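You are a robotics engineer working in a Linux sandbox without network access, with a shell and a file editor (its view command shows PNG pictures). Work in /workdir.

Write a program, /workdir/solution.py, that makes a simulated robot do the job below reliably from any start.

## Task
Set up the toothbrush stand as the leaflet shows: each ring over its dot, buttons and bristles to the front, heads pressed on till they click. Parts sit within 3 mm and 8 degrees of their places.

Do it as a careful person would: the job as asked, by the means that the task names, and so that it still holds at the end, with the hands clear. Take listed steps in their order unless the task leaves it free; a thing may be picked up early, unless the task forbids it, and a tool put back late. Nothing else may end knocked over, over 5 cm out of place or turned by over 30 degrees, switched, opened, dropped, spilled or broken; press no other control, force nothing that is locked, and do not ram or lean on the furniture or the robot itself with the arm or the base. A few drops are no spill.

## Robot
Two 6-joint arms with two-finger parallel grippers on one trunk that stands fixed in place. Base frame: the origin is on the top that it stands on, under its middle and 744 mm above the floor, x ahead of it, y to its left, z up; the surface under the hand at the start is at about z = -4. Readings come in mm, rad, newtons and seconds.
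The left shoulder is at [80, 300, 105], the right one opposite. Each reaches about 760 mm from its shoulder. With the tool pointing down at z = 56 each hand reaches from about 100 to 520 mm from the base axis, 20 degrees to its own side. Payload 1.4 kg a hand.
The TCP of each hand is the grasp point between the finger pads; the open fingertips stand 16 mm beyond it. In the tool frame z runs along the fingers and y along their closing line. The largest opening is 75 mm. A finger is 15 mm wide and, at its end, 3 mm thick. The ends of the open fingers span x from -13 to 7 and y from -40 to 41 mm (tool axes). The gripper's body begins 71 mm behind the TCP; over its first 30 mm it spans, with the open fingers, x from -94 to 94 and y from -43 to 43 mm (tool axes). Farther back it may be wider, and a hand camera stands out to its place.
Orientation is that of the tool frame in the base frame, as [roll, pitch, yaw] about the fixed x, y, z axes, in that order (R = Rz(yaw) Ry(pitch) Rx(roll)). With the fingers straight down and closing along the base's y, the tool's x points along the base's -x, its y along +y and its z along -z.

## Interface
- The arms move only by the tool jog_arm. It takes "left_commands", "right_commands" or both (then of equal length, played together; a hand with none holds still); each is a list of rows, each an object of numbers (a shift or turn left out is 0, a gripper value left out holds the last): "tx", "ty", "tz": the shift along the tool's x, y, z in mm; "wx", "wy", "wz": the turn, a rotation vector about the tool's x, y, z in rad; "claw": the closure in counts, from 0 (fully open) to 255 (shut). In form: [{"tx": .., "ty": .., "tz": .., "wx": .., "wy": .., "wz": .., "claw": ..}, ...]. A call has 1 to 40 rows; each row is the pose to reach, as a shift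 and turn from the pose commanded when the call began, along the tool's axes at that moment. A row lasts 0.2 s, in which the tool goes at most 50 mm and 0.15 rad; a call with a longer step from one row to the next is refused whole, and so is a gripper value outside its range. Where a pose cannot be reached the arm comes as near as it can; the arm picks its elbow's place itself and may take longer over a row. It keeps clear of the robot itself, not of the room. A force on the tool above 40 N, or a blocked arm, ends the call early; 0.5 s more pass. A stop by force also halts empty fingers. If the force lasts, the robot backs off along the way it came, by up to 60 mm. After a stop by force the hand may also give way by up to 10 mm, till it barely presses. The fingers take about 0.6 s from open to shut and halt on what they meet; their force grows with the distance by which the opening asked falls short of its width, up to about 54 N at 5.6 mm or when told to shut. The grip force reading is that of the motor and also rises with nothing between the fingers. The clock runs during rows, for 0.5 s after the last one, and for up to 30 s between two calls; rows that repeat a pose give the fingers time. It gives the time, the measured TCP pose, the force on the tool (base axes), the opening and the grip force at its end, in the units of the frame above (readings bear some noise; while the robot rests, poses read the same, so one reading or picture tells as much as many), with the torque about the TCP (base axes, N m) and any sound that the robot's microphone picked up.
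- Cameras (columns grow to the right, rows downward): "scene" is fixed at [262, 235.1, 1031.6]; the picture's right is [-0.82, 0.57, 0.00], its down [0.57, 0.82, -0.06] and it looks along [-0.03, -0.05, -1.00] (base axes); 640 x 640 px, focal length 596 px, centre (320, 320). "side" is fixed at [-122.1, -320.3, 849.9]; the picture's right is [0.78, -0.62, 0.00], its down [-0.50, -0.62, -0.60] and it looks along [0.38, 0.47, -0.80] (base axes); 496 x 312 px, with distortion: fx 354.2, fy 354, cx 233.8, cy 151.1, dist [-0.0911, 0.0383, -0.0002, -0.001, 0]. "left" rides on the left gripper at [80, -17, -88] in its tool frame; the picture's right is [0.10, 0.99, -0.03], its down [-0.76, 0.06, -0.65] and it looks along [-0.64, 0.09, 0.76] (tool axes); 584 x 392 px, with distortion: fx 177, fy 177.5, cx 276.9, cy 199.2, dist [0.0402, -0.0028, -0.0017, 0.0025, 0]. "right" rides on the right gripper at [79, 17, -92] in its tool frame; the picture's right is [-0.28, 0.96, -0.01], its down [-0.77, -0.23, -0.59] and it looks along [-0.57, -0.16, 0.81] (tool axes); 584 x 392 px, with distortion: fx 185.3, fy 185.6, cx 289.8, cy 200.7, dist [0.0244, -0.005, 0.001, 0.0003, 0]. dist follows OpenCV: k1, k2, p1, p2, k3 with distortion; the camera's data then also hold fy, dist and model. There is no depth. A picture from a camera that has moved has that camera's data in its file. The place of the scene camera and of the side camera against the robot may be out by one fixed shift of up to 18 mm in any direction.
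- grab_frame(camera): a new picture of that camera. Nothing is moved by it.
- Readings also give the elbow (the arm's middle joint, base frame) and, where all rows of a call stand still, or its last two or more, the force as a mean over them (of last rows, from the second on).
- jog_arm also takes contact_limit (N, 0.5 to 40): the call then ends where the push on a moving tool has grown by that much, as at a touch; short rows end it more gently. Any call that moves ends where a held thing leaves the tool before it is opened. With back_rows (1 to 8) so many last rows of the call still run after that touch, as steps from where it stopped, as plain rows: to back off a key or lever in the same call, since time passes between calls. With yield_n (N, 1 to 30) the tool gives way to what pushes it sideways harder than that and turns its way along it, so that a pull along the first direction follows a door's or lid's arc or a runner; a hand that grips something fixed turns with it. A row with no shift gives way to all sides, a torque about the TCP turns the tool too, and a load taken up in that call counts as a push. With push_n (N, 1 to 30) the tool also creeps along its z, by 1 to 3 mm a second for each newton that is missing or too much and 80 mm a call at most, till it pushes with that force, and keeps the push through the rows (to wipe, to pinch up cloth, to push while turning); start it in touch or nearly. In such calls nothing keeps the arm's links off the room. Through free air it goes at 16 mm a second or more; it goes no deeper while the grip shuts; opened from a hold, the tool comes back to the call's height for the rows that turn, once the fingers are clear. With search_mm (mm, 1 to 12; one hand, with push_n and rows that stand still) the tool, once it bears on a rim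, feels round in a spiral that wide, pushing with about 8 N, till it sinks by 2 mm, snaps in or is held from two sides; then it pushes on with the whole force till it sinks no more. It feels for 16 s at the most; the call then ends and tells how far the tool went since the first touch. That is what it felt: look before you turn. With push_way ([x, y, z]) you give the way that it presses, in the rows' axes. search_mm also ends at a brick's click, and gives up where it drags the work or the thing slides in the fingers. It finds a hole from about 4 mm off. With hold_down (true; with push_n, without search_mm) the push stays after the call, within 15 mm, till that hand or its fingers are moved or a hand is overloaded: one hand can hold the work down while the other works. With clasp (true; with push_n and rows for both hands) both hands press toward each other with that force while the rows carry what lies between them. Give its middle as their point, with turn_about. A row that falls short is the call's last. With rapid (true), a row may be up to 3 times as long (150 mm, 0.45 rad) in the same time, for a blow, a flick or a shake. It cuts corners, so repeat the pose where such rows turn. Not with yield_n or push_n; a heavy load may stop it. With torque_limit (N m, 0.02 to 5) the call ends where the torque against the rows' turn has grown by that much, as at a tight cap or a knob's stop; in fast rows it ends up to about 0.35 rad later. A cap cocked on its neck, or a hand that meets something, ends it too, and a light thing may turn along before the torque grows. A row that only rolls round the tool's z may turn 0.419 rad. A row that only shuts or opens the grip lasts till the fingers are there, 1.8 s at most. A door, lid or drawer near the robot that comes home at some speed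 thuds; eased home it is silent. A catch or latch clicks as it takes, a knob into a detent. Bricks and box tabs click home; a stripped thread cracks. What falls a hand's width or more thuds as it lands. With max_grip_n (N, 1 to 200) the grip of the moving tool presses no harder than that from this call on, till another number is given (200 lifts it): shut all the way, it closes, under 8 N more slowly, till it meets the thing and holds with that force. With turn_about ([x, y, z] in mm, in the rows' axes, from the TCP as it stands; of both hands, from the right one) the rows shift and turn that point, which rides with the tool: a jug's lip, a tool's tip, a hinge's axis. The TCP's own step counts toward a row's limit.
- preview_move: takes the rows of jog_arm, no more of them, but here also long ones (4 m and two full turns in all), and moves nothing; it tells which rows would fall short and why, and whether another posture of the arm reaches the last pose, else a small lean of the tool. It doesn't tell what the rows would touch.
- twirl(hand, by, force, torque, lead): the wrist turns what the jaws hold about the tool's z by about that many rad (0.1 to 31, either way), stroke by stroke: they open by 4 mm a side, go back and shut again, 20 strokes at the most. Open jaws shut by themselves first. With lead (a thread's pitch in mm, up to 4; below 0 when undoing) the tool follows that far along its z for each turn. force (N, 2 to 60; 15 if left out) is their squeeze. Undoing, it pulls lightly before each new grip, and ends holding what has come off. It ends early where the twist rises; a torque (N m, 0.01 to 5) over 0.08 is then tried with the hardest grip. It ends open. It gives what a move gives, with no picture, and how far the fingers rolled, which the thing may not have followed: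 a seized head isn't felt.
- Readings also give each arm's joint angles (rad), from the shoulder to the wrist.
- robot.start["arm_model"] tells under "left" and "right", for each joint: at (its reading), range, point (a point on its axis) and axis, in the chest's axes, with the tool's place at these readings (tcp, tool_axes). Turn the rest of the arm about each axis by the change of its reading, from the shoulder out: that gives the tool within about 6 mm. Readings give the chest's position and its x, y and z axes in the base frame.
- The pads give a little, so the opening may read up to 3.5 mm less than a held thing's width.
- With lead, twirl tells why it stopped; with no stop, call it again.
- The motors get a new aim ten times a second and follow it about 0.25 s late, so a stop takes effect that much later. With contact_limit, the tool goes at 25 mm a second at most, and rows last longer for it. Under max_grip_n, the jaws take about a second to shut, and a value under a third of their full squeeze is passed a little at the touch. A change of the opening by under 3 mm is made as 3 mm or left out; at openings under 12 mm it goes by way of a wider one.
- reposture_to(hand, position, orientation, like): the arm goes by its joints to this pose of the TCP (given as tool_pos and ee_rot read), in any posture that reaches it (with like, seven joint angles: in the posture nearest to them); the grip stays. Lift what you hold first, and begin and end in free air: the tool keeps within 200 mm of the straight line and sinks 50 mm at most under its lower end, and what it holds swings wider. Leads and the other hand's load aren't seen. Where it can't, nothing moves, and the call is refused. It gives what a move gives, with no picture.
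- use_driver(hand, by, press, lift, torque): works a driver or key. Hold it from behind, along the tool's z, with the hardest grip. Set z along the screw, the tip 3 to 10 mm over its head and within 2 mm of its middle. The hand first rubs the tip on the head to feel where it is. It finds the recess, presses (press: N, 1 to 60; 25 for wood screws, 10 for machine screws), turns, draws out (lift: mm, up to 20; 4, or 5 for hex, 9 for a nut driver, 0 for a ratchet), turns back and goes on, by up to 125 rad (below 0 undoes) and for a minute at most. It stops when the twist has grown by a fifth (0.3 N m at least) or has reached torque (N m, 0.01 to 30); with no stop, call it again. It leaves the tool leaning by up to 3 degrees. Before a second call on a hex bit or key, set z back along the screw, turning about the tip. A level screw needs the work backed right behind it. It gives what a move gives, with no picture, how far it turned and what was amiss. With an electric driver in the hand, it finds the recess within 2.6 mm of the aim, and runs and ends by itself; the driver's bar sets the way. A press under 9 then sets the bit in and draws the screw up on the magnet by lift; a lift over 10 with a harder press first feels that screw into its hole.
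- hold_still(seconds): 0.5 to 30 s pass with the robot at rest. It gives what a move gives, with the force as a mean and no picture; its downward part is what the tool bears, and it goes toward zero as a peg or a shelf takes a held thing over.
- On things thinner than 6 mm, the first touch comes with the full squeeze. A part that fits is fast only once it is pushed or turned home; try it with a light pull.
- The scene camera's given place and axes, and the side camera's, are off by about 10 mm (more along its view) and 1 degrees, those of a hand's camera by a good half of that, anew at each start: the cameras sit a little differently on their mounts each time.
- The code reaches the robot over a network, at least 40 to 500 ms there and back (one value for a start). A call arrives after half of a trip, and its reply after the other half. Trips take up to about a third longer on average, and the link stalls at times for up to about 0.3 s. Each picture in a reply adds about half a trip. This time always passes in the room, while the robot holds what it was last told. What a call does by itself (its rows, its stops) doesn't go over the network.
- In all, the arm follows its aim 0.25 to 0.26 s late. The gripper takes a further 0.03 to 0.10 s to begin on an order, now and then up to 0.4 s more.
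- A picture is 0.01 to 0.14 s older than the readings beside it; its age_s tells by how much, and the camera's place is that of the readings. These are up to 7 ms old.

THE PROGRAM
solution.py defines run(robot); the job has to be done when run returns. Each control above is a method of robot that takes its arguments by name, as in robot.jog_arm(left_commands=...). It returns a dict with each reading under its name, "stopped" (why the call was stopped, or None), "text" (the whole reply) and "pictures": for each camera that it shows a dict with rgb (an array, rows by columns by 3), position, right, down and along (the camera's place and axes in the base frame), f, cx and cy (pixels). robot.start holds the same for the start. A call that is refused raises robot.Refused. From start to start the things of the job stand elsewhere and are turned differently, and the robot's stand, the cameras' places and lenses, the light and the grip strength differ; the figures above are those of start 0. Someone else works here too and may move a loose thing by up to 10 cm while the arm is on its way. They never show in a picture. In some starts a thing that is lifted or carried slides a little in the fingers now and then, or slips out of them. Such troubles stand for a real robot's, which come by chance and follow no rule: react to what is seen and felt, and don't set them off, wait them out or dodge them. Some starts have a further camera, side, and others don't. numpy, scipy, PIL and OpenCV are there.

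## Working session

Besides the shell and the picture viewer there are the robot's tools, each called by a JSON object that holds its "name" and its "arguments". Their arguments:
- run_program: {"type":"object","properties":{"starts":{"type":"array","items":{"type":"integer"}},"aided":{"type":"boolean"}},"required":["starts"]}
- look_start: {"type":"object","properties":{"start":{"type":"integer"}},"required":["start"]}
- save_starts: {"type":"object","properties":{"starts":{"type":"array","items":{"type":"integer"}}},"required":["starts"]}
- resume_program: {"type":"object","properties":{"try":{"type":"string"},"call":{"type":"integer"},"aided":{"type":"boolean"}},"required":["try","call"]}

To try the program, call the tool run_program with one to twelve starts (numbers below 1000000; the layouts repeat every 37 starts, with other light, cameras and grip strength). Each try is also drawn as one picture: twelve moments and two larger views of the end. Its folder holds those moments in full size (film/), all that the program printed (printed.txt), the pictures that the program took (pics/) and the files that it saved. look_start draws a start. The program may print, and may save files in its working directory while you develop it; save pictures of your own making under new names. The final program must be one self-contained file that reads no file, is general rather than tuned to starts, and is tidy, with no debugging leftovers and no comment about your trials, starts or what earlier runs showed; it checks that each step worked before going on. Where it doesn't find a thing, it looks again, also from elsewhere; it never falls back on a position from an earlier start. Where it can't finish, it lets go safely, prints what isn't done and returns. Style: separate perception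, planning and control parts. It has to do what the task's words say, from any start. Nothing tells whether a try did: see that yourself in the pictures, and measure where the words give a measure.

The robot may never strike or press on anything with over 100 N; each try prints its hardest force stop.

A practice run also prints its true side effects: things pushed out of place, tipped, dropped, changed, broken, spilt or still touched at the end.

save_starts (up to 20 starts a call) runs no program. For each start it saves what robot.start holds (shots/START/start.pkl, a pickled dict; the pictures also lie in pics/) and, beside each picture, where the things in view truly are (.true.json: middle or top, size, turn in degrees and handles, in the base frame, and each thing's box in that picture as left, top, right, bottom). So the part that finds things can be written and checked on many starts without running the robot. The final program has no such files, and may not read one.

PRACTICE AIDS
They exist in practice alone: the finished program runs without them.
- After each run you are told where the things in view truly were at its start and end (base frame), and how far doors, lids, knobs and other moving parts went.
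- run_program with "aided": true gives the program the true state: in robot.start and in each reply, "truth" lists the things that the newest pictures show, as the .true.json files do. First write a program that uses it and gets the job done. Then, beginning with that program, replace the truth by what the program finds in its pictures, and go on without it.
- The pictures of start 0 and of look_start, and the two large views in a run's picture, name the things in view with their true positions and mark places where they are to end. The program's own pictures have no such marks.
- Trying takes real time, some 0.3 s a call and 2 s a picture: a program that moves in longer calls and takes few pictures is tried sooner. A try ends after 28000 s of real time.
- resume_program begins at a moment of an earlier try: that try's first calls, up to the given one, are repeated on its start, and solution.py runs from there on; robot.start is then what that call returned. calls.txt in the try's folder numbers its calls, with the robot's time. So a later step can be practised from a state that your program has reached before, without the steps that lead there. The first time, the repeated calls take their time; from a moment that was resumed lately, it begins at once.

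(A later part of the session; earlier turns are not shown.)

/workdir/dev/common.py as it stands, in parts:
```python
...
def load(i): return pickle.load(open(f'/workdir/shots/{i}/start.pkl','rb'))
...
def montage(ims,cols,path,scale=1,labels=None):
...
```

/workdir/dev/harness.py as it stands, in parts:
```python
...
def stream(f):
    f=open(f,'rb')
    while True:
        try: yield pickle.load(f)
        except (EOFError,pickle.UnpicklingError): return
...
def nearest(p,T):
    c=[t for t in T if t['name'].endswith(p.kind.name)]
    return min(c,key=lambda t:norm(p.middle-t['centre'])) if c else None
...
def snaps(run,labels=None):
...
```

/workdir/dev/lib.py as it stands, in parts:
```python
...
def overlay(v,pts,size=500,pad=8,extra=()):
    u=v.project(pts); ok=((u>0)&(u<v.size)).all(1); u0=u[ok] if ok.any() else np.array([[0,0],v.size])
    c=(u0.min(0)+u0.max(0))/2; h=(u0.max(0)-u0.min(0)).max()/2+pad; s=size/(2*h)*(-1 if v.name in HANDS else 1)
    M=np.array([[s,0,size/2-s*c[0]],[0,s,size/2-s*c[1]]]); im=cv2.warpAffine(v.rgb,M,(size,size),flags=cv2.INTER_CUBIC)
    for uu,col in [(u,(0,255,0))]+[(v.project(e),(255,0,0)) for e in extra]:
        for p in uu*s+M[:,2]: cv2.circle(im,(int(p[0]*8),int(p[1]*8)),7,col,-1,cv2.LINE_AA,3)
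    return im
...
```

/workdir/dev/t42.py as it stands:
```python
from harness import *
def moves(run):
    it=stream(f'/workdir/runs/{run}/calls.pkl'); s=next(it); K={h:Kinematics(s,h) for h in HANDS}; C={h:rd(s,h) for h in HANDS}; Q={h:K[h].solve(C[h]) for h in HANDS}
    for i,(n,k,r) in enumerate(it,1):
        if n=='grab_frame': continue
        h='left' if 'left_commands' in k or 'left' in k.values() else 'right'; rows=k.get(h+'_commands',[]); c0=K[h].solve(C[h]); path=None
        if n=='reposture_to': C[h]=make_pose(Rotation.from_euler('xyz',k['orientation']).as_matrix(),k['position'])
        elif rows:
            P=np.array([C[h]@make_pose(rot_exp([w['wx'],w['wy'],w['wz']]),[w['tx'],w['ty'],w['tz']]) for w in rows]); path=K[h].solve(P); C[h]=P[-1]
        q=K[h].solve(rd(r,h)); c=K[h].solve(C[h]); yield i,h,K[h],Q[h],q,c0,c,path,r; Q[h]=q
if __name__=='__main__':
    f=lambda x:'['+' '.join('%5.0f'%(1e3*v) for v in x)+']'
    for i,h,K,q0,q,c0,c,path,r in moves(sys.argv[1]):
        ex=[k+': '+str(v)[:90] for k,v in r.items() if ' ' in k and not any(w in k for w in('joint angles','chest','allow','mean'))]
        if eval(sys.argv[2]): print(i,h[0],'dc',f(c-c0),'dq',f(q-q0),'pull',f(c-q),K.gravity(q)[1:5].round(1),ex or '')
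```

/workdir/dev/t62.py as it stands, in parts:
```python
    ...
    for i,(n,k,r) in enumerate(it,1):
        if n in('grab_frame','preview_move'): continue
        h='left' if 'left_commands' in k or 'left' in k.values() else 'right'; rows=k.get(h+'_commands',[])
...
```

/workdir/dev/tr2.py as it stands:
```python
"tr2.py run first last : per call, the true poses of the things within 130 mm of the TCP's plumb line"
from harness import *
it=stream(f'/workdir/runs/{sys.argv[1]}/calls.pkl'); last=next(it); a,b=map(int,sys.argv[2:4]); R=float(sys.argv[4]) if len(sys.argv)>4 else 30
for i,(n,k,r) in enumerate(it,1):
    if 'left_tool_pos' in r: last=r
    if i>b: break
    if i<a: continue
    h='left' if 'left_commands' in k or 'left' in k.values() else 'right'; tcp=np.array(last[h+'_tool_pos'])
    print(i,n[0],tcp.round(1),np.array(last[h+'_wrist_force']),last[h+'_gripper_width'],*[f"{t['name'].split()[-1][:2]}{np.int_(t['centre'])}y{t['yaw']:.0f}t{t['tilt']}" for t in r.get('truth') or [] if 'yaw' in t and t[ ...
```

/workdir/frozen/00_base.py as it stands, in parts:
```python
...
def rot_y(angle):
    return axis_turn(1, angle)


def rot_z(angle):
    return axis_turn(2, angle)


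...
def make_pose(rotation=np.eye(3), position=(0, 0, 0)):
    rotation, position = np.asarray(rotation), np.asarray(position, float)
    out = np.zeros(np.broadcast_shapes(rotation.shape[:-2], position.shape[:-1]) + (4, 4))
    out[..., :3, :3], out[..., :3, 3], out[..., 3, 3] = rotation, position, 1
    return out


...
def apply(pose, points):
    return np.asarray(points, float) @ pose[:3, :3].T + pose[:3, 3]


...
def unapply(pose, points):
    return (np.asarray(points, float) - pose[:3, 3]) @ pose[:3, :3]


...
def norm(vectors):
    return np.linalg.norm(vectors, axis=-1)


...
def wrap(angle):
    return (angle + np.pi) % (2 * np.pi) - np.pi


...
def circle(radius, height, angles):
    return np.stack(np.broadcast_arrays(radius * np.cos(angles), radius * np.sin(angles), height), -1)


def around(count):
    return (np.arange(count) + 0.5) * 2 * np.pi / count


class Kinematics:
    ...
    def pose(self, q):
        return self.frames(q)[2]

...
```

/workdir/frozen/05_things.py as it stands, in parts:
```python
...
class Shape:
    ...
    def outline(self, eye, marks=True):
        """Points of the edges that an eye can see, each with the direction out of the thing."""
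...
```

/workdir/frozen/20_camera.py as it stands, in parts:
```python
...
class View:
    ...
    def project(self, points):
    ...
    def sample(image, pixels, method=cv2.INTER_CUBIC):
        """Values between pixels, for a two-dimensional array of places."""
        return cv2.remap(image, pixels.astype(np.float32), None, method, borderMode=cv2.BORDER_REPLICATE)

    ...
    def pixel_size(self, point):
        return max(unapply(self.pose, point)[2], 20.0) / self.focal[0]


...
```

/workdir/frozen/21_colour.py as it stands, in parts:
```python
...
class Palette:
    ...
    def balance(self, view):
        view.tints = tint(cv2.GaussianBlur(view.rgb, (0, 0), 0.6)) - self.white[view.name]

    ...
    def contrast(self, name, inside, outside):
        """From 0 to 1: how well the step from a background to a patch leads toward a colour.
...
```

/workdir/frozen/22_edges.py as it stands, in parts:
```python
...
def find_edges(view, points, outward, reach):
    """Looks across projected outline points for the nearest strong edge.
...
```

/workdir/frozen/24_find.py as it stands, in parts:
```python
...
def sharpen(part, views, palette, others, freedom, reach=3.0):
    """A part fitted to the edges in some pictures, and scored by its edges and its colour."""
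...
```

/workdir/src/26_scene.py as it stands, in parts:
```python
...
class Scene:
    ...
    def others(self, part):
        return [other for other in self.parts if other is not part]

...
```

```bash
cd /workdir/dev && cat > t63.py <<'EOF'
from harness import *
import collections
seen=collections.defaultdict(list)
for run in sys.argv[1:]:
    it=stream(f'/workdir/runs/{run}/calls.pkl'); s=next(it)
    for i,(n,k,r) in enumerate(it,1):
        if n in('grab_frame','preview_move'): continue
        for key,v in r.items():
            if key not in s and not any(w in key for w in('mean',)): seen[re.sub(r'left|right|[-\d.]+','#',key+': '+str(v))[:230]].append(f'{run[-2:]}:{i}')
for k,v in seen.items(): print(k,len(v),v[:12])
EOF
python t63.py 025_start7 025_start9; sed -i "s/if n=='grab_frame': continue/if n in('grab_frame','preview_move'): continue/" t42.py; python t42.py 025_start7 "318<=i<=344" | cut -c1-150
```

```text
# joints allow a turn about the tool's z of: [#, #] 1697 ['t7:1', 't7:3', 't7:4', 't7:5', 't7:7', 't7:8', 't7:9', 't7:11', 't7:13', 't7:15', 't7:17', 't7:19']
heard: thud 2 ['t7:223', 't9:476']
stopped in row # (# hand): the held thing # the tool; the commanded pose is now the measured one 2 ['t7:223', 't9:476']
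heard: snap 6 ['t7:326', 't7:430', 't7:565', 't9:324', 't9:368', 't9:414']
319 l dc [    2    21   -17    35   -34    -1] dq [    3     3    -0     5    -1     3] pull [    2    15    -1    20   -19    -1] [ 1.4  5.1  0.4 -0.
320 l dc [   -2    10     7    15   -22    -2] dq [    2    11    -2     3    -3     1] pull [   -2    14     8    31   -38    -4] [ 1.4  5.1  0.4 -0.
321 l dc [   -6     1    16     7   -20    -3] dq [   -9    -2     1    -1   -11    -6] pull [    0    17    22    39   -47    -2] [ 1.4  5.1  0.4 -0.
322 l dc [    4     3    13    10   -12     2] dq [    7     2    -0     5    -0     4] pull [   -3    18    35    44   -59    -4] [ 1.4  5.1  0.4 -0.
323 l dc [   -5     2    13     6   -14    -2] dq [   -3     1     4    -1    -3     0] pull [   -4    20    44    50   -71    -6] [ 1.5  5.1  0.4 -0.
324 l dc [   -3     0    18     1   -13    -2] dq [   -0    -8    10   -11     0    -1] pull [   -6    28    52    62   -84    -7] [ 1.4  5.1  0.4 -0.
325 l dc [   -1     5    13    13   -14    -2] dq [   -2     6     3     2    -2    -0] pull [   -6    27    62    74   -97    -8] [ 1.4  5.1  0.4 -0.
326 l dc [   -0    -0    20    -4   -14    -0] dq [   -2    -6    20   -12    -2    -1] pull [   -4    33    61    82  -108    -7] [ 1.4  5.2  0.4 -0.
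327 l dc [    1   -16    15   -43    29    -1] dq [    1   -12    11   -22     2    -1] pull [   -3    28    65    60   -81    -8] [ 1.4  5.2  0.4 -0.
328 l dc [    1    -5    -9    -7    28    -2] dq [   -0    -4     1    -1     4     2] pull [   -2    27    56    54   -56   -11] [ 1.3  5.2  0.4 -0.
329 l dc [    3    -3   -15   -13    27    -1] dq [    1    -1    -2    -2     4    -3] pull [   -0    25    42    43   -33    -9] [ 1.3  5.2  0.4 -0.
330 l dc [    3    -2   -18   -11    26     1] dq [    1     2    -2    -2     7    -2] pull [    2    21    27    35   -14    -7] [ 1.3  5.2  0.4 -0.
331 l dc [    4    -3   -17   -11    23     2] dq [   -0    -0    -2     2     2     2] pull [    6    18    12    22     7    -7] [ 1.3  5.2  0.4 -0.
332 l dc [    5    -3   -16   -13    26     1] dq [    3     2    -1     1     4    -1] pull [    8    13    -3     8    30    -5] [ 1.4  5.2  0.4 -0.
333 l dc [    0     0     0     0     0     0] dq [    3    10     1    11    15    -1] pull [    5     3    -3    -3    14    -5] [ 1.4  5.2  0.4 -0.
334 l dc [  291    26   -30   219    47   367] dq [  294    24   -20   218    49   361] pull [    2     5   -14    -2    12     2] [ 1.3  4.9  0.1 -0.
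335 l dc [  -37    45  -107  -340  -361 -2706] dq [  -30    47  -110  -323  -340 -2693] pull [   -5     4   -11   -19   -10   -12] [ 2.1  5.3  0.6 -0.
337 l dc [  485  -244   371   111   491   570] dq [  475  -235   343    90   466   553] pull [    5    -5    16     2    16     5] [ 0.2  5.1  0.3 -0.
339 l dc [  754    33  -550   -35  -792   715] dq [  771    29  -520   -21  -751   724] pull [  -12    -1   -14   -12   -25    -3] [ 0.   4.8  1.  -0.
340 r dc [  515   546   440  -499  -830   372] dq [  502   549   395  -465  -815   353] pull [    9    -8    32   -12   -20    14] [4.6 5.1 0.3 0.4] 
342 r dc [  209   -78  -107   279   195 -2070] dq [  199   -52   -97   275   164 -2060] pull [   19   -34    22    -9    11     3] [4.2 5.1 0.2 0.3] 
344 r dc [ -321  -571   641  -319  -100   725] dq [ -319  -566   650  -341   -92   711] pull [   17   -39    14    13     3    17] [0.1 5.4 0.5 0.3] 
```

```bash
cd /workdir/dev && sed -i "s/print(i,h\[0\],'dc',f(c-c0),'dq',f(q-q0),'pull',f(c-q),K.gravity(q)\[1:5\].round(1),ex or '')/print(i,h[0],'A' if path is None else len(path),'c',c.round(2),'sg',''.join('-0+'[1+int(np.sign(x)*(abs(x)>.003))] for x in q-q0),'pull',f(c-q))/" t42.py; python t42.py 025_start7 "h=='right' and (i<10 or 60<i<341)" | cut -c1-150;  python t42.py 025_start9 "h=='left' and 440<i<600" | cut -c1-150
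```

```text
5 r 16 c [ 0.    0.03  1.28  1.26 -0.02  0.01] sg 0-+-00 pull [   -3   -20    -3   -21    -8    -1]
6 r A c [ 0.01  0.05  1.29  1.28 -0.01  0.01] sg 000000 pull [   -1    -0    -0    -0     0     0]
7 r 3 c [ 0.01  0.05  1.29  1.28 -0.01  0.01] sg 000000 pull [   -2    -0    -0    -0    -1    -1]
8 r 8 c [-0.01 -0.6   1.7   1.29  0.    0.  ] sg --+++- pull [    6     1    14    -0     2     3]
62 r 8 c [-0.21 -0.19  1.78  1.29 -0.82  1.81] sg -+---+ pull [   -4    11   -23    -1   -14    15]
64 r 12 c [-0.19 -0.31  1.68  1.31 -0.29  0.89] sg +--0+- pull [    4    -8   -19    12    10   -10]
66 r 12 c [ 0.01 -0.61  1.68  1.31  0.01 -0.01] sg +--0+- pull [   14    -3   -11    13    17    -0]
76 r 4 c [ 0.01 -0.59  1.71  1.34 -0.03  0.03] sg ++++-+ pull [   -1     1    11    18   -21     5]
78 r 6 c [-0.34 -0.61  1.69  1.35 -0.03  0.01] sg --+0-- pull [   -4    -5   -13    22    -6    -5]
340 r 14 c [ 0.18 -0.06  2.13  0.85 -0.86  0.38] sg +++--+ pull [    9    -8    32   -12   -20    14]
441 l 4 c [-1.37  0.37  1.81  1.   -0.59 -1.69] sg -++-0- pull [    3    20     4    -6    -0    -3]
442 l 4 c [-1.36  0.37  1.78  1.03 -0.59 -1.67] sg ++-+0+ pull [    6    16   -19    10     0    10]
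444 l 3 c [-1.36  0.37  1.78  1.03 -0.59 -1.67] sg 000000 pull [    6    16   -18     9     0     9]
445 l 6 c [-1.37  0.33  1.74  1.08 -0.6  -1.68] sg 0--+00 pull [    0   -19   -20    11    -6     4]
446 l 24 c [-0.6  -0.34  1.64  1.2  -0.01 -0.08] sg +--+++ pull [    9    -7     8   -12    14    15]
448 l 5 c [-0.62 -0.36  1.68  1.17 -0.01 -0.09] sg --+-+0 pull [   -8   -11    12   -18    11     1]
449 l 5 c [-0.62 -0.37  1.71  1.15 -0.   -0.1 ] sg 0-+-+0 pull [   -8    -6     9   -13     8    -9]
450 l 5 c [-0.62 -0.37  1.74  1.13 -0.03 -0.11] sg --+--0 pull [   -4    -6     7   -15    -8    -9]
451 l 5 c [-0.6  -0.38  1.78  1.1  -0.   -0.09] sg +-+-+0 pull [    4    -8    11   -19     9     6]
452 l 5 c [-0.6  -0.39  1.82  1.07 -0.   -0.08] sg 0-+-++ pull [    5    -6     9   -16     8    10]
453 l 5 c [-0.61 -0.4   1.86  1.04 -0.03 -0.1 ] sg 0-+--- pull [   -7    -6    12   -16   -12   -10]
455 l 3 c [-0.61 -0.4   1.86  1.04 -0.03 -0.1 ] sg 000000 pull [   -6    -7    10   -14   -12   -10]
456 l 8 c [-0.62 -0.43  1.7   1.23 -0.04 -0.11] sg ---+-- pull [   -9     0   -24    15   -15   -12]
457 l 22 c [ 0.04  0.08  1.66  1.21  0.75 -0.75] sg ++--+- pull [    3    16     2    12    19   -12]
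459 l 12 c [-0.41 -0.13  1.54  1.28 -0.27 -1.32] sg ---+-- pull [  -11    -8   -24    18   -18   -16]
461 l 14 c [-0.86  0.63  1.14  0.64  0.23 -1.03] sg -+--++ pull [   -3    20   -23   -10    11     6]
463 l 35 c [-0.92  0.46  1.42  0.86  0.7   1.28] sg --++++ pull [    0    18     0    11    20    13]
465 l 36 c [ 1.31 -0.61  1.7   1.31  0.   -0.05] sg +-++-- pull [   -7    -3     9    13   -18   -18]
580 l 28 c [-0.32  0.53  1.2   1.37  0.13  1.09] sg -+-+++ pull [   11    32   -40     7    26     0]
581 l 3 c [-0.32  0.53  1.2   1.37  0.13  1.09] sg 000000 pull [   10    33   -41     9    25    -1]
583 l 8 c [-0.33  0.54  1.38  1.18  0.14  1.06] sg 0++-0- pull [    9    28    -2    -8    27   -22]
584 l 4 c [-0.33  0.54  1.35  1.2   0.14  1.06] sg 00-+0- pull [    9    28   -28     8    26   -19]
585 l 4 c [-0.32  0.54  1.35  1.18  0.14  1.06] sg +0-000 pull [   10    27   -21   -13    25   -19]
586 l 4 c [-0.32  0.54  1.38  1.18  0.14  1.06] sg 00+-00 pull [   12    28   -17     0    26   -19]
587 l 4 c [-0.32  0.54  1.38  1.16  0.14  1.06] sg 000-00 pull [   15    29    -9    -5    27   -17]
588 l 4 c [-0.32  0.54  1.39  1.18  0.14  1.06] sg 00+000 pull [   14    31   -14    18    26   -18]
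590 l 3 c [-0.32  0.54  1.39  1.18  0.14  1.06] sg 000+00 pull [   14    30   -13    11    27   -18]
591 l 6 c [-0.33  0.5   1.32  1.24  0.11  1.07] sg -0-+-0 pull [    9    -9   -35    13     5    -3]
592 l 30 c [-1.01  0.52  1.24  1.28  0.04  0.16] sg ---+-- pull [   19    39   -47    13     8    -2]
594 l 6 c [-0.99  0.52  1.24  1.26  0.07  0.15] sg ++--+0 pull [   21    36   -44     6    26    -7]
595 l 5 c [-0.99  0.52  1.28  1.24  0.07  0.16] sg 00+-+0 pull [   19    37   -33     6    23    -2]
596 l 4 c [-0.99  0.52  1.26  1.26  0.07  0.14] sg 000000 pull [   19    37   -51    23    23   -14]
597 l 4 c [-0.99  0.52  1.26  1.26  0.07  0.15] sg 000000 pull [   19    37   -51    28    23   -10]
598 l 4 c [-0.99  0.52  1.26  1.26  0.07  0.15] sg 0+0+00 pull [   19    30   -48    14    22   -10]
599 l 5 c [-0.99  0.52  1.27  1.24  0.07  0.15] sg 000-00 pull [   20    31   -46     6    24   -11]
```

```bash
cd /workdir/dev; cat > t64.py <<'EOF'
"dataset of head close-ups -> /tmp/heads.pkl"
from harness import *
import glob
D=[]
for f in sorted(glob.glob('/workdir/runs/02[1-9]*/snaps.pkl')):
    run=f.split('/')[-2]
    for l,n,V,S,p,T in snaps(run,'examine'):
        if p.kind is not HEAD and p.kind.name!='head': continue
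        t=nearest(p,T)
        if not t or norm(p.middle-t['centre'])>8 or t['tilt']>5: continue
        V=V[-2:]; O=S.others(p)
        for v in V: v.__dict__.pop('levels',None); v.tints=None
        D.append((run,n,V,S.palette,p,O,t))
print(len(D)); pickle.dump(D,open('/tmp/heads.pkl','wb'))
EOF
python t64.py; ls -la /tmp/heads.pkl; grep -n "class View" -A62 ../src/00_base.py | grep -n "def \|levels" 
```

```text
92
-rw-r--r-- 1 agent agent 170874385 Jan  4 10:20 /tmp/heads.pkl
```

```bash
cd /workdir/dev && grep -h "class View" -A75 ../src/*.py | sed -n 1,78p
```

```text
class View:
    """A picture with the lens and the pose of the camera that took it."""

    def __init__(self, name, picture):
        self.name = name
        self.rgb = np.ascontiguousarray(picture["rgb"], dtype=np.uint8)
        self.focal = np.array([picture["f"], picture.get("fy", picture["f"])], float)
        self.centre = np.array([picture["cx"], picture["cy"]], float) - 0.5
        self.distortion = np.array(picture.get("dist", np.zeros(5)), float)
        axes = np.array([picture["right"], picture["down"], picture["along"]]).T
        self.pose = make_pose(Rotation.from_matrix(axes).as_matrix(), picture["position"])
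        self.size = np.array(self.rgb.shape[1::-1])
        self.blocked = np.zeros(self.rgb.shape[:2], bool)
        self.posture = self.tool = self.opening = self.tints = None
        self.doubt = 0.6

    @property
    def eye(self):
        return self.pose[:3, 3]

    def project(self, points):
        local = unapply(self.pose, points)
        flat = local[..., :2] / np.maximum(local[..., 2:], 1e-3)
        widest = 0.65 * norm(self.size / self.focal)
        flat = flat * np.minimum(1, widest / np.maximum(norm(flat), 1e-9))[..., None]
        x, y = flat[..., 0], flat[..., 1]
        k1, k2, p1, p2, k3 = self.distortion
        r = x * x + y * y
        gain = 1 + r * (k1 + r * (k2 + r * k3))
        bent = np.stack([x * gain + 2 * p1 * x * y + p2 * (r + 2 * x * x),
                         y * gain + p1 * (r + 2 * y * y) + 2 * p2 * x * y], -1)
        return bent * self.focal + self.centre

    def straighten(self, pixels):
        """Pixels as coordinates on the undistorted plane at unit depth."""
        bent = (np.asarray(pixels, float).reshape(-1, 1, 2) - self.centre) / self.focal
        stop = (cv2.TERM_CRITERIA_COUNT, 20, 0)
        return cv2.undistortPointsIter(bent, np.eye(3), self.distortion, None, None, stop)[:, 0]

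    def rays(self, pixels):
        flat = self.straighten(pixels)
        return unit(np.c_[flat, np.ones(len(flat))]) @ self.pose[:3, :3].T

    def on_level(self, pixels, height):
        rays = self.rays(pixels)
        return self.eye + rays * ((height - self.eye[2]) / np.minimum(rays[:, 2:], -1e-3))

    def shows(self, pixels, margin=2):
        """Which pixels lie inside the picture and clear of the robot."""
        inside = ((pixels >= margin) & (pixels <= self.size - 1 - margin)).all(-1)
        return inside & ~self.lookup(self.blocked, pixels)

    def lookup(self, image, pixels):
        index = np.clip(np.rint(pixels), 0, self.size - 1).astype(int)
        return image[index[..., 1], index[..., 0]]

    @staticmethod
    def sample(image, pixels, method=cv2.INTER_CUBIC):
        """Values between pixels, for a two-dimensional array of places."""
        return cv2.remap(image, pixels.astype(np.float32), None, method, borderMode=cv2.BORDER_REPLICATE)

    def levels(self):
        """The picture with its shadows stretched, for finding edges."""
        return 22 * np.sqrt(self.rgb.astype(np.float32) + 12)

    def outline_mask(self, clouds):
        """The pixels inside the convex outline of any of some clouds of points."""
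        mask = np.zeros(self.rgb.shape[:2], np.uint8)
        for points in clouds:
            ahead = points[unapply(self.pose, points)[:, 2] > 8]
            if len(ahead) > 2:
                cv2.fillConvexPoly(mask, cv2.convexHull(np.rint(self.project(ahead)).astype(np.int32)), 1)
        return mask > 0

    def block(self, clouds, margin):
```

```bash
cd /workdir/dev && cat > t65.py <<'EOF'
from harness import *
D=pickle.load(open('/tmp/heads.pkl','rb')); A=around(72); out=[]
for run,n,V,pal,p,O,t in D:
    for v in V: pal.balance(v)
    true=np.radians(t['yaw']-90); p=replace(p,kind=HEAD,pose=make_pose(np.eye(3),p.pose[:3,3]))
    fr=np.diag([2,2,1.,0,0,0]); p=sharpen(p,V,pal,O,fr); sc=p.shape.scale; F=np.zeros((4,72)); W=0
    for v in V:
        px=v.pixel_size(apply(p.pose,65*UP)); w=1/px**2; W+=w
        m=apply(p.pose,sc*np.vstack([circle(np.linspace(5,8.5,5)[:,None],BRUSH_HEIGHT,A),circle(np.linspace(-2.5,-.5,5)[:,None],BRUSH_HEIGHT,A)]))
        F[0]+=w*np.subtract(*v.sample(v.tints,v.project(m)).reshape(2,5,72,3).mean(1))@[-1,1,0]
        k=int(2.2/px)|1; k=max(k,3); g=10*v.tints[...,2]; bh=cv2.morphologyEx(g,cv2.MORPH_BLACKHAT,cv2.getStructuringElement(cv2.MORPH_ELLIPSE,(k+2,k+2)))
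        tuft=(circle(4,np.linspace(4,8,3)[:,None],around(10))@rot_y(np.pi/2).T).reshape(-1,3); back=tuft*[-.3,.8,.8]+[1,0,0]
        for j,(q,s) in enumerate(((tuft,1),(back,-1))):
            P=apply(p.pose,sc*(q@rot_z(-A)+BRUSH_HEIGHT*UP)); F[2]+=w*s*np.minimum(v.sample(bh,v.project(P),cv2.INTER_LINEAR),.4).mean(1)
        for i,a in enumerate(A):
            P=p.pose@make_pose(rot_z(a)); pts,o=p.shape.outline(unapply(P,v.eye),marks=False); b=pts[:,2]>62*sc; pts,o=apply(P,pts[b]),o[b]@P[:3,:3].T
            if len(pts)<3: continue
            off,_,wt=find_edges(v,pts,o,2.); F[1,i]+=w*(np.minimum(wt*2,1)*np.exp(-.5*(off/max(.8,.6/px))**2)).mean()
            st=o*max(1.6*px,1.2); F[3,i]+=w*pal.contrast('white',*np.hsplit(v.sample(v.tints,v.project(np.vstack([pts-st,pts+st]))[None]),2)).mean()
    out.append((run,n,true,F/W))
pickle.dump(out,open('/tmp/hf.pkl','wb'))
EOF
cat > t66.py <<'EOF'
from harness import *
out=pickle.load(open('/tmp/hf.pkl','rb')); A=around(72)
print(np.mean([F.std(1) for *_,F in out],0))
def ev(w,show=0):
    E=[];M=[]
    for run,n,true,F in out:
        s=ndimage.gaussian_filter1d(np.dot(w,F),3,mode='wrap'); d=abs(np.degrees(wrap(A-true))); E.append(d[s.argmax()]); M.append((s[d<20].max()-s[d>45].max()))
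    M=np.array(M)/np.mean(M); print(w,'err',np.sort(E)[-6:].round(),'med %.1f'%np.median(E),'margins',np.sort(M)[:6].round(2),[out[i][:2] for i in np.argsort(M)[:3]] if show else '')
for w in np.eye(4): ev(w)
for w in ([4,1,0,0],[4,0,4,0],[0,1,4,0],[4,1,4,0],[4,1,4,1],[2,1,4,1],[0,1,4,1],[4,0,4,1]): ev(w,1)
EOF
python t65.py; python t66.py
```

```text
[0.15 0.07 0.05 0.11]
[1. 0. 0. 0.] err [ 21.  21.  25.  25.  49. 124.] med 5.5 margins [-2.69 -0.26  0.14  0.15  0.15  0.23] 
[0. 1. 0. 0.] err [123. 128. 142. 154. 156. 168.] med 9.0 margins [-4.17 -3.47 -3.18 -2.36 -2.06 -2.05] 
[0. 0. 1. 0.] err [41. 42. 59. 64. 74. 84.] med 8.5 margins [-1.35 -1.22 -1.16 -1.12 -0.85 -0.27] 
[0. 0. 0. 1.] err [114. 147. 149. 172. 180. 180.] med 5.5 margins [-3.67 -2.04 -1.7  -1.5  -1.49 -1.37] 
[4, 1, 0, 0] err [18. 21. 21. 25. 25. 49.] med 4.5 margins [-2.39  0.12  0.16  0.17  0.21  0.23] [('021_start4', 1533), ('025_start7', 576), ('025_start7', 450)]
[4, 0, 4, 0] err [21. 23. 25. 26. 31. 49.] med 4.5 margins [-2.38  0.1   0.19  0.22  0.23  0.24] [('021_start4', 1533), ('025_start7', 576), ('021_start9', 535)]
[0, 1, 4, 0] err [ 46.  46.  65.  70.  88. 154.] med 6.5 margins [-1.62 -1.32 -1.13 -1.08 -0.22 -0.2 ] [('021_start9', 535), ('021_start4', 1537), ('025_start4', 1185)]
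[4, 1, 4, 0] err [21. 23. 25. 26. 31. 49.] med 4.5 margins [-2.16  0.06  0.08  0.12  0.19  0.24] [('021_start4', 1533), ('021_start9', 535), ('025_start7', 576)]
[4, 1, 4, 1] err [23. 23. 25. 26. 31. 49.] med 3.5 margins [-2.   -0.06  0.11  0.12  0.13  0.15] [('021_start4', 1533), ('025_start7', 576), ('025_start4', 1185)]
[2, 1, 4, 1] err [25. 26. 31. 35. 54. 54.] med 3.5 margins [-1.7  -0.17 -0.08 -0.04  0.05  0.05] [('021_start4', 1533), ('025_start7', 576), ('025_start4', 1185)]
[0, 1, 4, 1] err [ 57.  60.  70.  78. 154. 178.] med 5.5 margins [-1.85 -0.95 -0.76 -0.7  -0.56 -0.31] [('021_start4', 1533), ('021_start4', 1537), ('021_start9', 535)]
[4, 0, 4, 1] err [23. 23. 25. 26. 31. 49.] med 4.5 margins [-2.17 -0.06  0.14  0.2   0.21  0.23] [('021_start4', 1533), ('025_start7', 576), ('024_start5', 441)]
```

```bash
cd /workdir/dev && cat > t67.py <<'EOF'
from harness import *
D=pickle.load(open('/tmp/heads.pkl','rb')); out=pickle.load(open('/tmp/hf.pkl','rb')); A=around(72)
E=[np.degrees(wrap(A[ndimage.gaussian_filter1d(np.dot([4,1,0,0],F),3,mode='wrap').argmax()]-true)) for _,_,true,F in out]
ims=[];L=[]
for i in np.argsort(-np.abs(E))[:8]:
    run,n,V,pal,p,O,t=D[i]; P=make_pose(rot_z(out[i][2]),p.pose[:3,3])
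    for v in V:
        ims.append(overlay(v,apply(P,p.shape.scale*np.array([[0,0,67.5],[9,0,67.5],[0,0,55]])),180,16)); L.append('%s %d %.0f'%(run[1:3]+run[-2:],n,E[i]))
montage(ims,8,'a.png',1,L)
EOF
python t67.py; grep -ah "found white head" ../runs/02[145]*/log.txt | grep " t[0-3]}" | grep -o "dy-\?[0-9]*" | tr -d 'dy-' | sort -n | uniq -c | tr '\n' ';'
```

```text
     44 0;     33 1;      6 2;      4 3;      1 27;      1 29;      1 30;      1 32;      1 48;      1 49;      1 83;      1 86;      1 106;
```

View /workdir/pics/a.png

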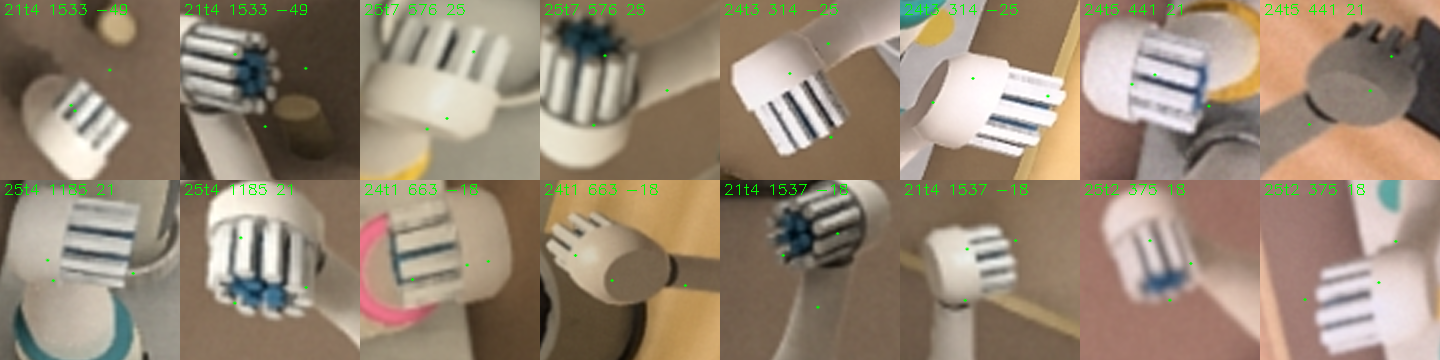

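```bash
cd /workdir/dev && cat > t68.py <<'EOF'
import re,glob,collections,numpy as np,sys
S=collections.defaultdict(list)
for f in glob.glob('/workdir/runs/'+sys.argv[1]+'/log.txt'):
    for l in open(f,errors='ignore'):
        m=re.match(r'(\d+) +found \w+ (\w+) \[(.*?)\] y\S+ t(\d+) s(\S+) \{d\[(.*?)\].* t(\d+)\}',l)
        if m:
            d=np.linalg.norm(np.array(m[6].split(),float)); z=float(m[3].split()[2]); t=int(m[4]); tt=int(m[7])
            c='phantom' if d>25 else 'off' if d>5 or min(abs(t-tt),abs(180-t-tt))>6 else 'flip' if abs(t-tt)>90 and m[2]!='ring' else 'lying' if 45<t<135 else 'seat' if z>{'handle':88,'cup':52}.get(m[2],100) else 'up'
            S[m[2],c].append(float(m[5]))
for k in sorted(S): v=np.sort(S[k]); print(k,len(v),v[-6:] if k[1] in('phantom','off') else v[:6],'med',np.median(v).round(2))
EOF
python t68.py '02[145]*'
```

```text
('cover', 'lying') 7 [0.58 0.71 0.76 0.76 0.78 0.79] med 0.76
('cover', 'phantom') 4 [0. 0. 0. 0.] med 0.0
('cover', 'seat') 40 [0.31 0.34 0.4  0.43 0.46 0.46] med 0.68
('cover', 'up') 42 [0.56 0.56 0.59 0.61 0.62 0.63] med 0.74
('cup', 'lying') 31 [0.26 0.38 0.39 0.4  0.4  0.41] med 0.52
('cup', 'off') 27 [0.2  0.24 0.25 0.27 0.29 0.3 ] med 0.1
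('cup', 'phantom') 34 [0.12 0.12 0.13 0.15 0.17 0.28] med 0.07
('cup', 'seat') 33 [0.21 0.28 0.29 0.3  0.32 0.35] med 0.5
('cup', 'up') 43 [0.24 0.32 0.35 0.38 0.38 0.39] med 0.64
('handle', 'lying') 2 [0.53 0.7 ] med 0.62
('handle', 'off') 24 [0.42 0.44 0.46 0.46 0.48 0.52] med 0.38
('handle', 'phantom') 319 [0.35 0.35 0.35 0.36 0.36 0.37] med 0.13
('handle', 'seat') 56 [0.41 0.44 0.45 0.46 0.5  0.5 ] med 0.62
('handle', 'up') 50 [0.45 0.5  0.53 0.53 0.54 0.54] med 0.66
('head', 'lying') 10 [0.57 0.63 0.72 0.72 0.75 0.77] med 0.76
('head', 'off') 6 [0.   0.   0.   0.   0.11 0.15] med 0.0
('head', 'phantom') 6 [0.   0.   0.08 0.13 0.16 0.16] med 0.11
('head', 'seat') 42 [0.26 0.35 0.36 0.39 0.44 0.45] med 0.68
('head', 'up') 50 [0.18 0.35 0.44 0.53 0.54 0.55] med 0.76
('ring', 'off') 4 [0.   0.   0.02 0.07] med 0.01
('ring', 'phantom') 8 [0. 0. 0. 0. 0. 0.] med 0.0
('ring', 'seat') 41 [0.49 0.69 0.7  0.75 0.77 0.78] med 0.88
('ring', 'up') 53 [0.24 0.31 0.57 0.58 0.58 0.62] med 0.89
```

```bash
cd /workdir/dev && awk '($1>=739 && $1<=835)||($1>=880 && $1<=1130)' ../runs/025_start7/log.txt | grep -v "examine\|watch\|lifted\|gripped\|target\|at grip"| cut -c1-130 | awk '!/lower/ || $1<752' | head -70;  python trace.py 025_start7 | awk '$1>735' | cut -c1-160 | head
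```

```text
741 hover mint cup [221 269  87] y103 t0 s0.85 {d[0.5 3.7 5.6] t6} 50.10
742    lower 16.00 [-0.42  0.51 -0.32] [-0.2 -1.2  1.1]
746    lower 10.50 [-0.49  0.56  1.35] [-1.3  2.2  5.5]
747    lower 6.00 [-0.36  0.4   5.81] [-0.3  1.2  7.7]
749 jam mint cup [220 270  75] y103 t0 s0.85 {d[0.4 4.5 5.9] t6}
751    lower 16.00 [ 2.56  0.6  -2.43] [ 0.9 -0.3  0.4]
760 jam mint cup [221 267  75] y103 t0 s0.85 {d[-0.3  3.8  5.6] t6}
767 jam mint cup [222 270  74] y103 t0 s0.85 {d[0.2 3.4 5. ] t6}
774 jam mint cup [225 276  67] y104 t2 s0.85 {d[ 2.6  7.1 -1.4] t15}
786 jam mint cup [222 268  68] y103 t0 s0.85 {d[ 4.2  8.2 -2.5] t19}
795 jam mint cup [219 265  69] y103 t0 s0.85 {d[ 4.3  8.8 -2.8] t20}
803 down mint cup [223 273  66] y103 t0 s0.85 {d[ 4.7  8.9 -2.9] t21}
809    found mint cup [221 268  63] y103 t0 s0.00 {d[-51.4 -84.5  18.7] t180}
813    found mint cup [221 269  63] y103 t0 s0.02 {d[-50.8 -84.   18.9] t180}
813 PRINT mint cup (left): the mint cup is not where it should be
817 search mint [223. 273.  34.]
817    guess mint cup [287 350  31] y-6 t86 s0.66 {d[ 15.2  -3.2 -13.4] t180}
821    found mint cup [287 349  31] y-7 t85 s0.00 {d[ 14.9  -4.3 -13.2] t180}
825    found mint cup [287 349  31] y-7 t85 s0.00 {d[ 15.2  -4.4 -13.1] t180}
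825    guess mint cup [272 353  45] y0 t180 s0.91 {d[0.2 0.1 0.9] t180}
829    found mint cup [271 353  44] y0 t180 s0.84 {d[-0.8 -0.2  0. ] t180}
833    found mint cup [349  21  45] y0 t0 s0.85 {d[-0.2 -0.1  0.8] t0}
833 plan mint cup (left) left 0.95 True
884 jam mint cup [219 268  66] y73 t0 s0.85 {d[-4.2 -5.8 -2.5] t13}
893 jam mint cup [221 266  66] y73 t1 s0.85 {d[-6.2 -7.3 -4.1] t16}
900 down mint cup [219 265  65] y73 t0 s0.85 {d[-6.  -7.4 -4.7] t17}
906    found mint cup [221 269  63] y73 t0 s0.00 {d[72.7 48.  24.7] t104}
910    found mint cup [221 269  62] y73 t0 s0.00 {d[72.7 47.8 23.7] t104}
910 PRINT mint cup (left): the mint cup is not where it should be
914 search mint [219. 265.  34.]
914    guess mint cup [163 231  45] y0 t0 s0.31 {d[15.1  9.8  6.9] t104}
918    found mint cup [162 231  45] y0 t180 s0.25 {d[14.5 10.   7.5] t104}
922    found mint cup [162 231  45] y0 t180 s0.18 {d[14.2 10.   7.3] t104}
927 search mint [219. 265.  34.]
931 search mint [ 59. 265.   8.]
936 search mint [219. 105.  34.]
936    guess mint cup [518 608  22] y-174 t86 s0.31 {d[245.5 254.6 -22.2] t180}
941    found mint cup [517 608  22] y-177 t86 s0.00 {d[244.8 255.2 -22. ] t180}
945    found mint cup [517 608  22] y-177 t86 s0.00 {d[245.1 254.8 -21.7] t180}
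949 search mint [219. 425.  17.]
953 search mint [379. 265.  17.]
953    guess mint cup [148 223  31] y-143 t86 s0.33 {d[-0.3  2.3 -7.3] t104}
957    found mint cup [149 223  31] y-144 t86 s0.20 {d[ 0.8  2.3 -7.2] t104}
962    found mint cup [148 224  32] y-143 t87 s0.19 {d[-0.4  2.7 -6.3] t104}
966 search mint [ 59. 105.   8.]
972 search mint [ 59. 425.   8.]
972    guess mint cup [164 228  31] y-149 t87 s0.35 {d[16.   7.5 -7.2] t104}
977    found mint cup [164 227  31] y-150 t86 s0.27 {d[15.6  6.5 -7. ] t104}
982    found mint cup [164 228  31] y-150 t86 s0.17 {d[16.1  6.9 -7. ] t104}
986 search mint [379. 105.  17.]
986    guess mint cup [165 227  31] y-154 t86 s0.36 {d[17.2  6.5 -7.4] t104}
990    found mint cup [165 227  30] y-151 t86 s0.15 {d[17.3  6.  -7.8] t104}
994    found mint cup [165 227  31] y-153 t86 s0.00 {d[16.8  6.4 -7.4] t104}
994    guess mint cup [151 220  31] y36 t86 s0.34 {d[ 2.7 -1.5 -7.2] t104}
998    found mint cup [150 219  31] y36 t87 s0.30 {d[ 1.9 -1.9 -7. ] t104}
1002    found mint cup [150 219  31] y36 t87 s0.24 {d[ 1.7 -1.9 -6.9] t104}
1006 search mint [379. 425.  17.]
1010    found mint cup [271 352  44] y0 t180 s0.85 {d[-0.6 -0.7  0.3] t180}
1010 plan mint cup (right) left 6.77 False
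1037    found mint cup [278 -79  31] y-30 t85 s0.83 {d[ 0.8 -0.5  1.9] t86}
1037 plan mint cup (right) right 1.44 True
1050 hover mint cup [245  16  78] y43 t1 s0.83 {d[ 0.1 -0.1  2.6] t3} 50.10
1060 down mint cup [248  23  66] y43 t1 s0.83 {d[2.2 0.8 2.6] t3}
1066    found mint cup [245  21  62] y43 t0 s0.35 {d[-0.2  0.1  0.2] t0}
1070    found mint cup [245  21  63] y43 t1 s0.40 {d[-0.4 -0.3  1.4] t0}
1070 verify mint cup (right) 0.58 -0.00
1075 search mint [233. 145.  34.]
1079 search mint [233. 145.  34.]
1083 search mint [ 73. 145.   8.]
1088 search mint [233. -15.  17.]
804 jog_ l 3 1514.5 [224.9 271.6  90.5] [0.6, -0.1, -0.1] 66.4  | cup [218 264  69]->[272 353  45] y-45->-14 t179  
901 jog_ l 3 1711.5 [221.7 263.1  90.6] [0.0, 0.6, -0.4] 67.2  | cup [226 272  72]->[147 223  38] y71->144 t104  
903 jog_ l 27 1720.9 [304.3 286.7 148.1] [-0.2, 0.7, 0.4] 67.2  | cup [147 223  38]->[148 221  38] y144->150 t104  
```

```bash
cd /workdir/dev && awk '($1>=838 && $1<=876)' ../runs/025_start7/log.txt | cut -c1-130 | head -34; grep -ah "hover mint\|down mint" ../runs/02[145]*/log.txt | sed 's/\[[^]]*\] y[^ ]*//; s/mint cup//' | paste - - | cut -c1-130; grep -ac "jam mint" ../runs/02[45]*/log.txt | tr '\n' ' '
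```

```text
841 at grip mint cup [349  21  45] y0 t0 s0.85 {d[-0.2 -0.1  1.3] t0} 2.18 [0.4 0.  1.4]
842 gripped 50.70 51.78 [ 0.  -0.1  4.4]
843 lifted mint cup [349  21  45] y0 t0 s0.85 {d[ -0.2  -0.1 -11.7] t0}
846 hover mint cup [220 270  85] y73 t1 s0.85 {d[-1.4 -0.3  1.7] t0} 50.70
846    target 0.59 0.25 [ 0.22 -1.15 -0.22] -0.31
847    lower 16.00 [0.2  0.94 0.01] [ 1.8  0.8 -0.2]
853    lower 10.50 [ 0.09  0.95 -0.5 ] [-0.2  0.8 -1.4]
854    lower 6.00 [2.44 0.34 2.83] [ 0.2 -0.5  2.8]
855    lower -0.50 [-2.43 -5.8   5.91] [-1.6 -0.8  9. ]
857 jam mint cup [221 266  69] y73 t1 s0.85 {d[-3.5 -3.1 -0.2] t6}
859    lower 16.00 [ 0.15  0.28 -1.84] [ 1.5 -0.4  0. ]
862    lower 10.50 [-0.52  0.71 -0.35] [-0.9 -0.1 -1.6]
863    lower 6.00 [0.64 0.38 0.11] [-0.9  0.2  3.2]
864    lower -0.50 [-1.06 -2.39  5.02] [-2.3 -0.7  7.9]
866 jam mint cup [219 264  67] y72 t0 s0.85 {d[-3.5 -4.7 -1.7] t9}
868    lower 16.00 [-1.    0.8  -3.04] [ 0.2 -1.1  0.6]
873    lower 10.50 [-0.14  0.23 -0.11] [ 0.9  0.2 -0.9]
874    lower 6.00 [ 0.14 -0.23 -0.4 ] [-0.2  0.4  1.2]
875    lower -0.50 [ 0.03 -0.06  5.33] [-0.9 -0.4  8.8]
927 hover   t1 s0.40 {d[0.8 0.8 1.6] t2} 49.30	935 down   t0 s0.40 {d[ 0.6 -0.6  1. ] t1}
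967 hover   t1 s0.39 {d[-1.4 -0.6  4.6] t1} 49.70	973 down   t0 s0.39 {d[-0.8 -0.3  3.6] t1}
550 hover   t0 s0.63 {d[-0.8  1.3  2.7] t1} 51.10	557 down   t0 s0.63 {d[-1.8  2.1  1.6] t1}
579 hover   t1 s0.82 {d[-2.8 -1.2  2. ] t1} 51.10	584 down   t0 s0.82 {d[-2.4 -1.4  1.8] t0}
1404 hover   t1 s0.48 {d[-0.5 -0.7  1.8] t1} 47.20	1409 down   t0 s0.48 {d[-0.  -0.2  1.5] t0}
1507 hover   t0 s0.46 {d[ 3.4  8.6 -1.4] t18} 47.50	1512 down   t1 s0.46 {d[ 4.8 10.6 -2.6] t21}
1557 hover   t1 s0.52 {d[-0.2 -1.1  1.6] t1} 46.30	1577 hover   t0 s0.48 {d[-0.4 -2.1 -0.3] t1} 46.80
1582 down   t1 s0.48 {d[ 0.6 -0.3  0.1] t3}	593 hover   t4 s0.49 {d[-2.3 -2.7  2.9] t5} 48.40
599 down   t0 s0.49 {d[-0.2 -1.3  2.7] t1}	625 hover   t0 s0.70 {d[-1.9 -0.4  3.2] t1} 47.40
653 down   t1 s0.70 {d[ 3.9 -7.9 -2.4] t18}	529 hover   t1 s0.64 {d[-2.   2.8  0.9] t1} 51.00
534 down   t0 s0.64 {d[-2.3  2.5  1.1] t0}	587 hover   t86 s0.84 {d[-0.2  0.4  0.7] t87} 51.00
611 hover   t0 s0.66 {d[-1.1  0.   2.8] t1} 49.80	619 down   t0 s0.66 {d[-0.9  1.1  2.9] t0}
549 hover   t1 s0.63 {d[-2.5  1.1  3. ] t1} 50.20	556 down   t0 s0.63 {d[-1.8  0.3  2.9] t1}
578 hover   t1 s0.81 {d[-2.1 -0.6  2.6] t1} 49.80	587 down   t0 s0.81 {d[-2.6 -0.4  2.4] t0}
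574 hover   t0 s0.92 {d[-3.5 -0.2  0.8] t0} 46.70	581 down   t0 s0.92 {d[-3.2 -0.4  0.6] t0}
602 hover   t1 s0.86 {d[-0.5 -1.4  2. ] t1} 48.00	609 down   t0 s0.86 {d[ 0.2 -1.7  2. ] t1}
573 hover   t0 s0.90 {d[-1.8 -0.7  1.3] t2} 51.00	578 down   t1 s0.90 {d[-2.3 -0.7  0.9] t1}
603 hover   t1 s0.84 {d[0.4 0.7 2.2] t1} 51.00	611 down   t0 s0.84 {d[0.4 0.6 2.3] t0}
605 hover   t1 s0.76 {d[-0.5 -0.7  2.6] t2} 52.40	613 down   t0 s0.76 {d[-0.2 -0.9  1.7] t1}
640 hover   t0 s0.83 {d[-2.4  1.   1.5] t2} 51.00	645 down   t0 s0.83 {d[-3.   0.9  1.7] t2}
743 hover   t1 s0.87 {d[1.9 1.1 1.7] t2} 48.80	753 down   t1 s0.87 {d[1.5 0.7 2. ] t2}
778 hover   t0 s0.71 {d[-0.8  0.5  2.2] t1} 49.50	783 down   t0 s0.71 {d[-0.9  1.2  2.8] t0}
547 hover   t1 s0.80 {d[-2.4  2.1  1.2] t1} 51.10	553 down   t0 s0.80 {d[-1.9  2.1  0.9] t1}
619 hover   t1 s0.42 {d[-1.3  1.1  3.6] t1} 50.10	624 down   t0 s0.42 {d[-0.4  0.5  2.7] t1}
741 hover   t0 s0.85 {d[0.5 3.7 5.6] t6} 50.10	803 down   t0 s0.85 {d[ 4.7  8.9 -2.9] t21}
846 hover   t1 s0.85 {d[-1.4 -0.3  1.7] t0} 50.70	900 down   t0 s0.85 {d[-6.  -7.4 -4.7] t17}
1050 hover   t1 s0.83 {d[ 0.1 -0.1  2.6] t3} 50.10	1060 down   t1 s0.83 {d[2.2 0.8 2.6] t3}
593 hover   t2 s0.75 {d[-0.8 -0.   1.5] t1} 49.30	710 hover   t1 s0.69 {d[-1.9 -0.9  2.2] t1} 48.00
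817 hover   t1 s0.55 {d[ 0.2 -0.8  2.1] t2} 48.00	851 down   t1 s0.55 {d[ 1.9 -9.1 -1.6] t15}
890 hover   t1 s0.88 {d[-1.7 -0.3  2.4] t1} 48.40	900 down   t0 s0.88 {d[-1.9 -0.9  2.5] t0}
961 hover   t0 s0.83 {d[-4.3 -0.7  2.3] t1} 48.70	987 down   t2 s0.83 {d[0.1 1.2 1.5] t5}
../runs/024_start0/log.txt:0 ../runs/024_start1/log.txt:0 ../runs/024_start3/log.txt:0 ../runs/024_start5/log.txt:0 ../runs/024_start6/log.txt:0 ../runs/024_start7/log.txt:0 ../runs/025_start0/log.txt:0 ../runs/025_start2/log.txt:0 ../runs/025_start3/log.txt:0 ../runs/025_start4/log.txt:0 ../runs/025_start7/log.txt:11 ../runs/025_start9/log.txt:18 
```

```bash
cd /workdir/dev && python tr2.py 025_start7 852 859 80 | cut -c1-170; cat > show.py <<'EOF'
"show.py run label n... : overlays of the part in those snaps"
from harness import *
ims=[];L=[]; a=sys.argv; full='full' in a; ns=[int(x) for x in a[3:] if x.isdigit()]
for l,n,V,S,p,T in snaps(a[1],tuple(a[2].split(','))):
    if n in ns:
        for v in V[-2:]:
            Q=[p] if p else S.parts; pts=np.vstack([apply(q.pose,q.shape.outline(unapply(q.pose,v.eye))[0]) for q in Q])
            if full:
                im=v.rgb.copy()
                for u in v.project(pts[::3]): cv2.circle(im,(int(u[0]),int(u[1])),0,(0,255,0))
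                ims.append(im[::-1,::-1])
            else: ims.append(overlay(v,pts[::2],300,25))
            L.append(f'{l} {n}')
montage(ims,min(len(ims),2 if full else 4),'a.png',1,L)
EOF
python show.py 025_start7 jam,examine,hover 846 857 906 full
```

```text
852 j [223.5 267.9  98. ] [-0.7  0.5 -1.1] 50.7 ha[239 201 100]y-85t0 ri[240 201 152]y-113t0 co[236 201 218]y-143t0 cu[222 270  71]y64t0 he[238 201 192]y-83t0 
853 j [224.6 267.3  97.7] [-0.2  0.8 -1.4] 50.7 ha[239 201 100]y-85t0 ri[240 201 152]y-113t0 co[236 201 218]y-143t0 cu[223 270  71]y65t0 he[238 201 192]y-83t0 
854 j [225.9 267.   96.6] [ 0.2 -0.5  2.8] 50.7 ha[239 201 100]y-85t0 ri[240 201 152]y-113t0 co[236 201 218]y-143t0 cu[224 269  70]y65t1 he[238 201 192]y-83t0 
855 j [221.6 262.8  92.9] [-1.6 -0.8  9. ] 50.4 ha[239 201 100]y-85t0 ri[240 201 152]y-114t0 co[236 201 218]y-143t0 cu[222 267  68]y64t6 he[238 201 192]y-83t0 
856 j [224.7 264.8  94. ] [-3.2  0.8  0.2] 50.4 ha[240 201 100]y-85t0 ri[240 201 152]y-114t0 co[236 201 218]y-143t0 cu[225 269  69]y65t6 he[238 201 192]y-83t0 
857 g [224.7 264.8  94. ] [-3.2  0.8  0.2] 50.4 ha[240 201 100]y-85t0 ri[240 201 152]y-114t0 co[236 201 218]y-143t0 cu[225 269  69]y65t6 he[238 201 192]y-83t0 
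858 j [223.4 268.5 109.4] [-0.1  0.9 -2.7] 50.4 ha[240 201 100]y-85t0 ri[240 201 152]y-114t0 co[236 201 218]y-143t0 cu[224 273  85]y65t7 he[238 201 192]y-83t0 
859 j [222.9 264.4 101.9] [ 1.5 -0.4  0. ] 50.4 ha[240 201 100]y-85t0 ri[240 201 152]y-114t0 co[236 201 218]y-143t0 cu[224 270  77]y65t7 he[238 201 192]y-83t0 
```

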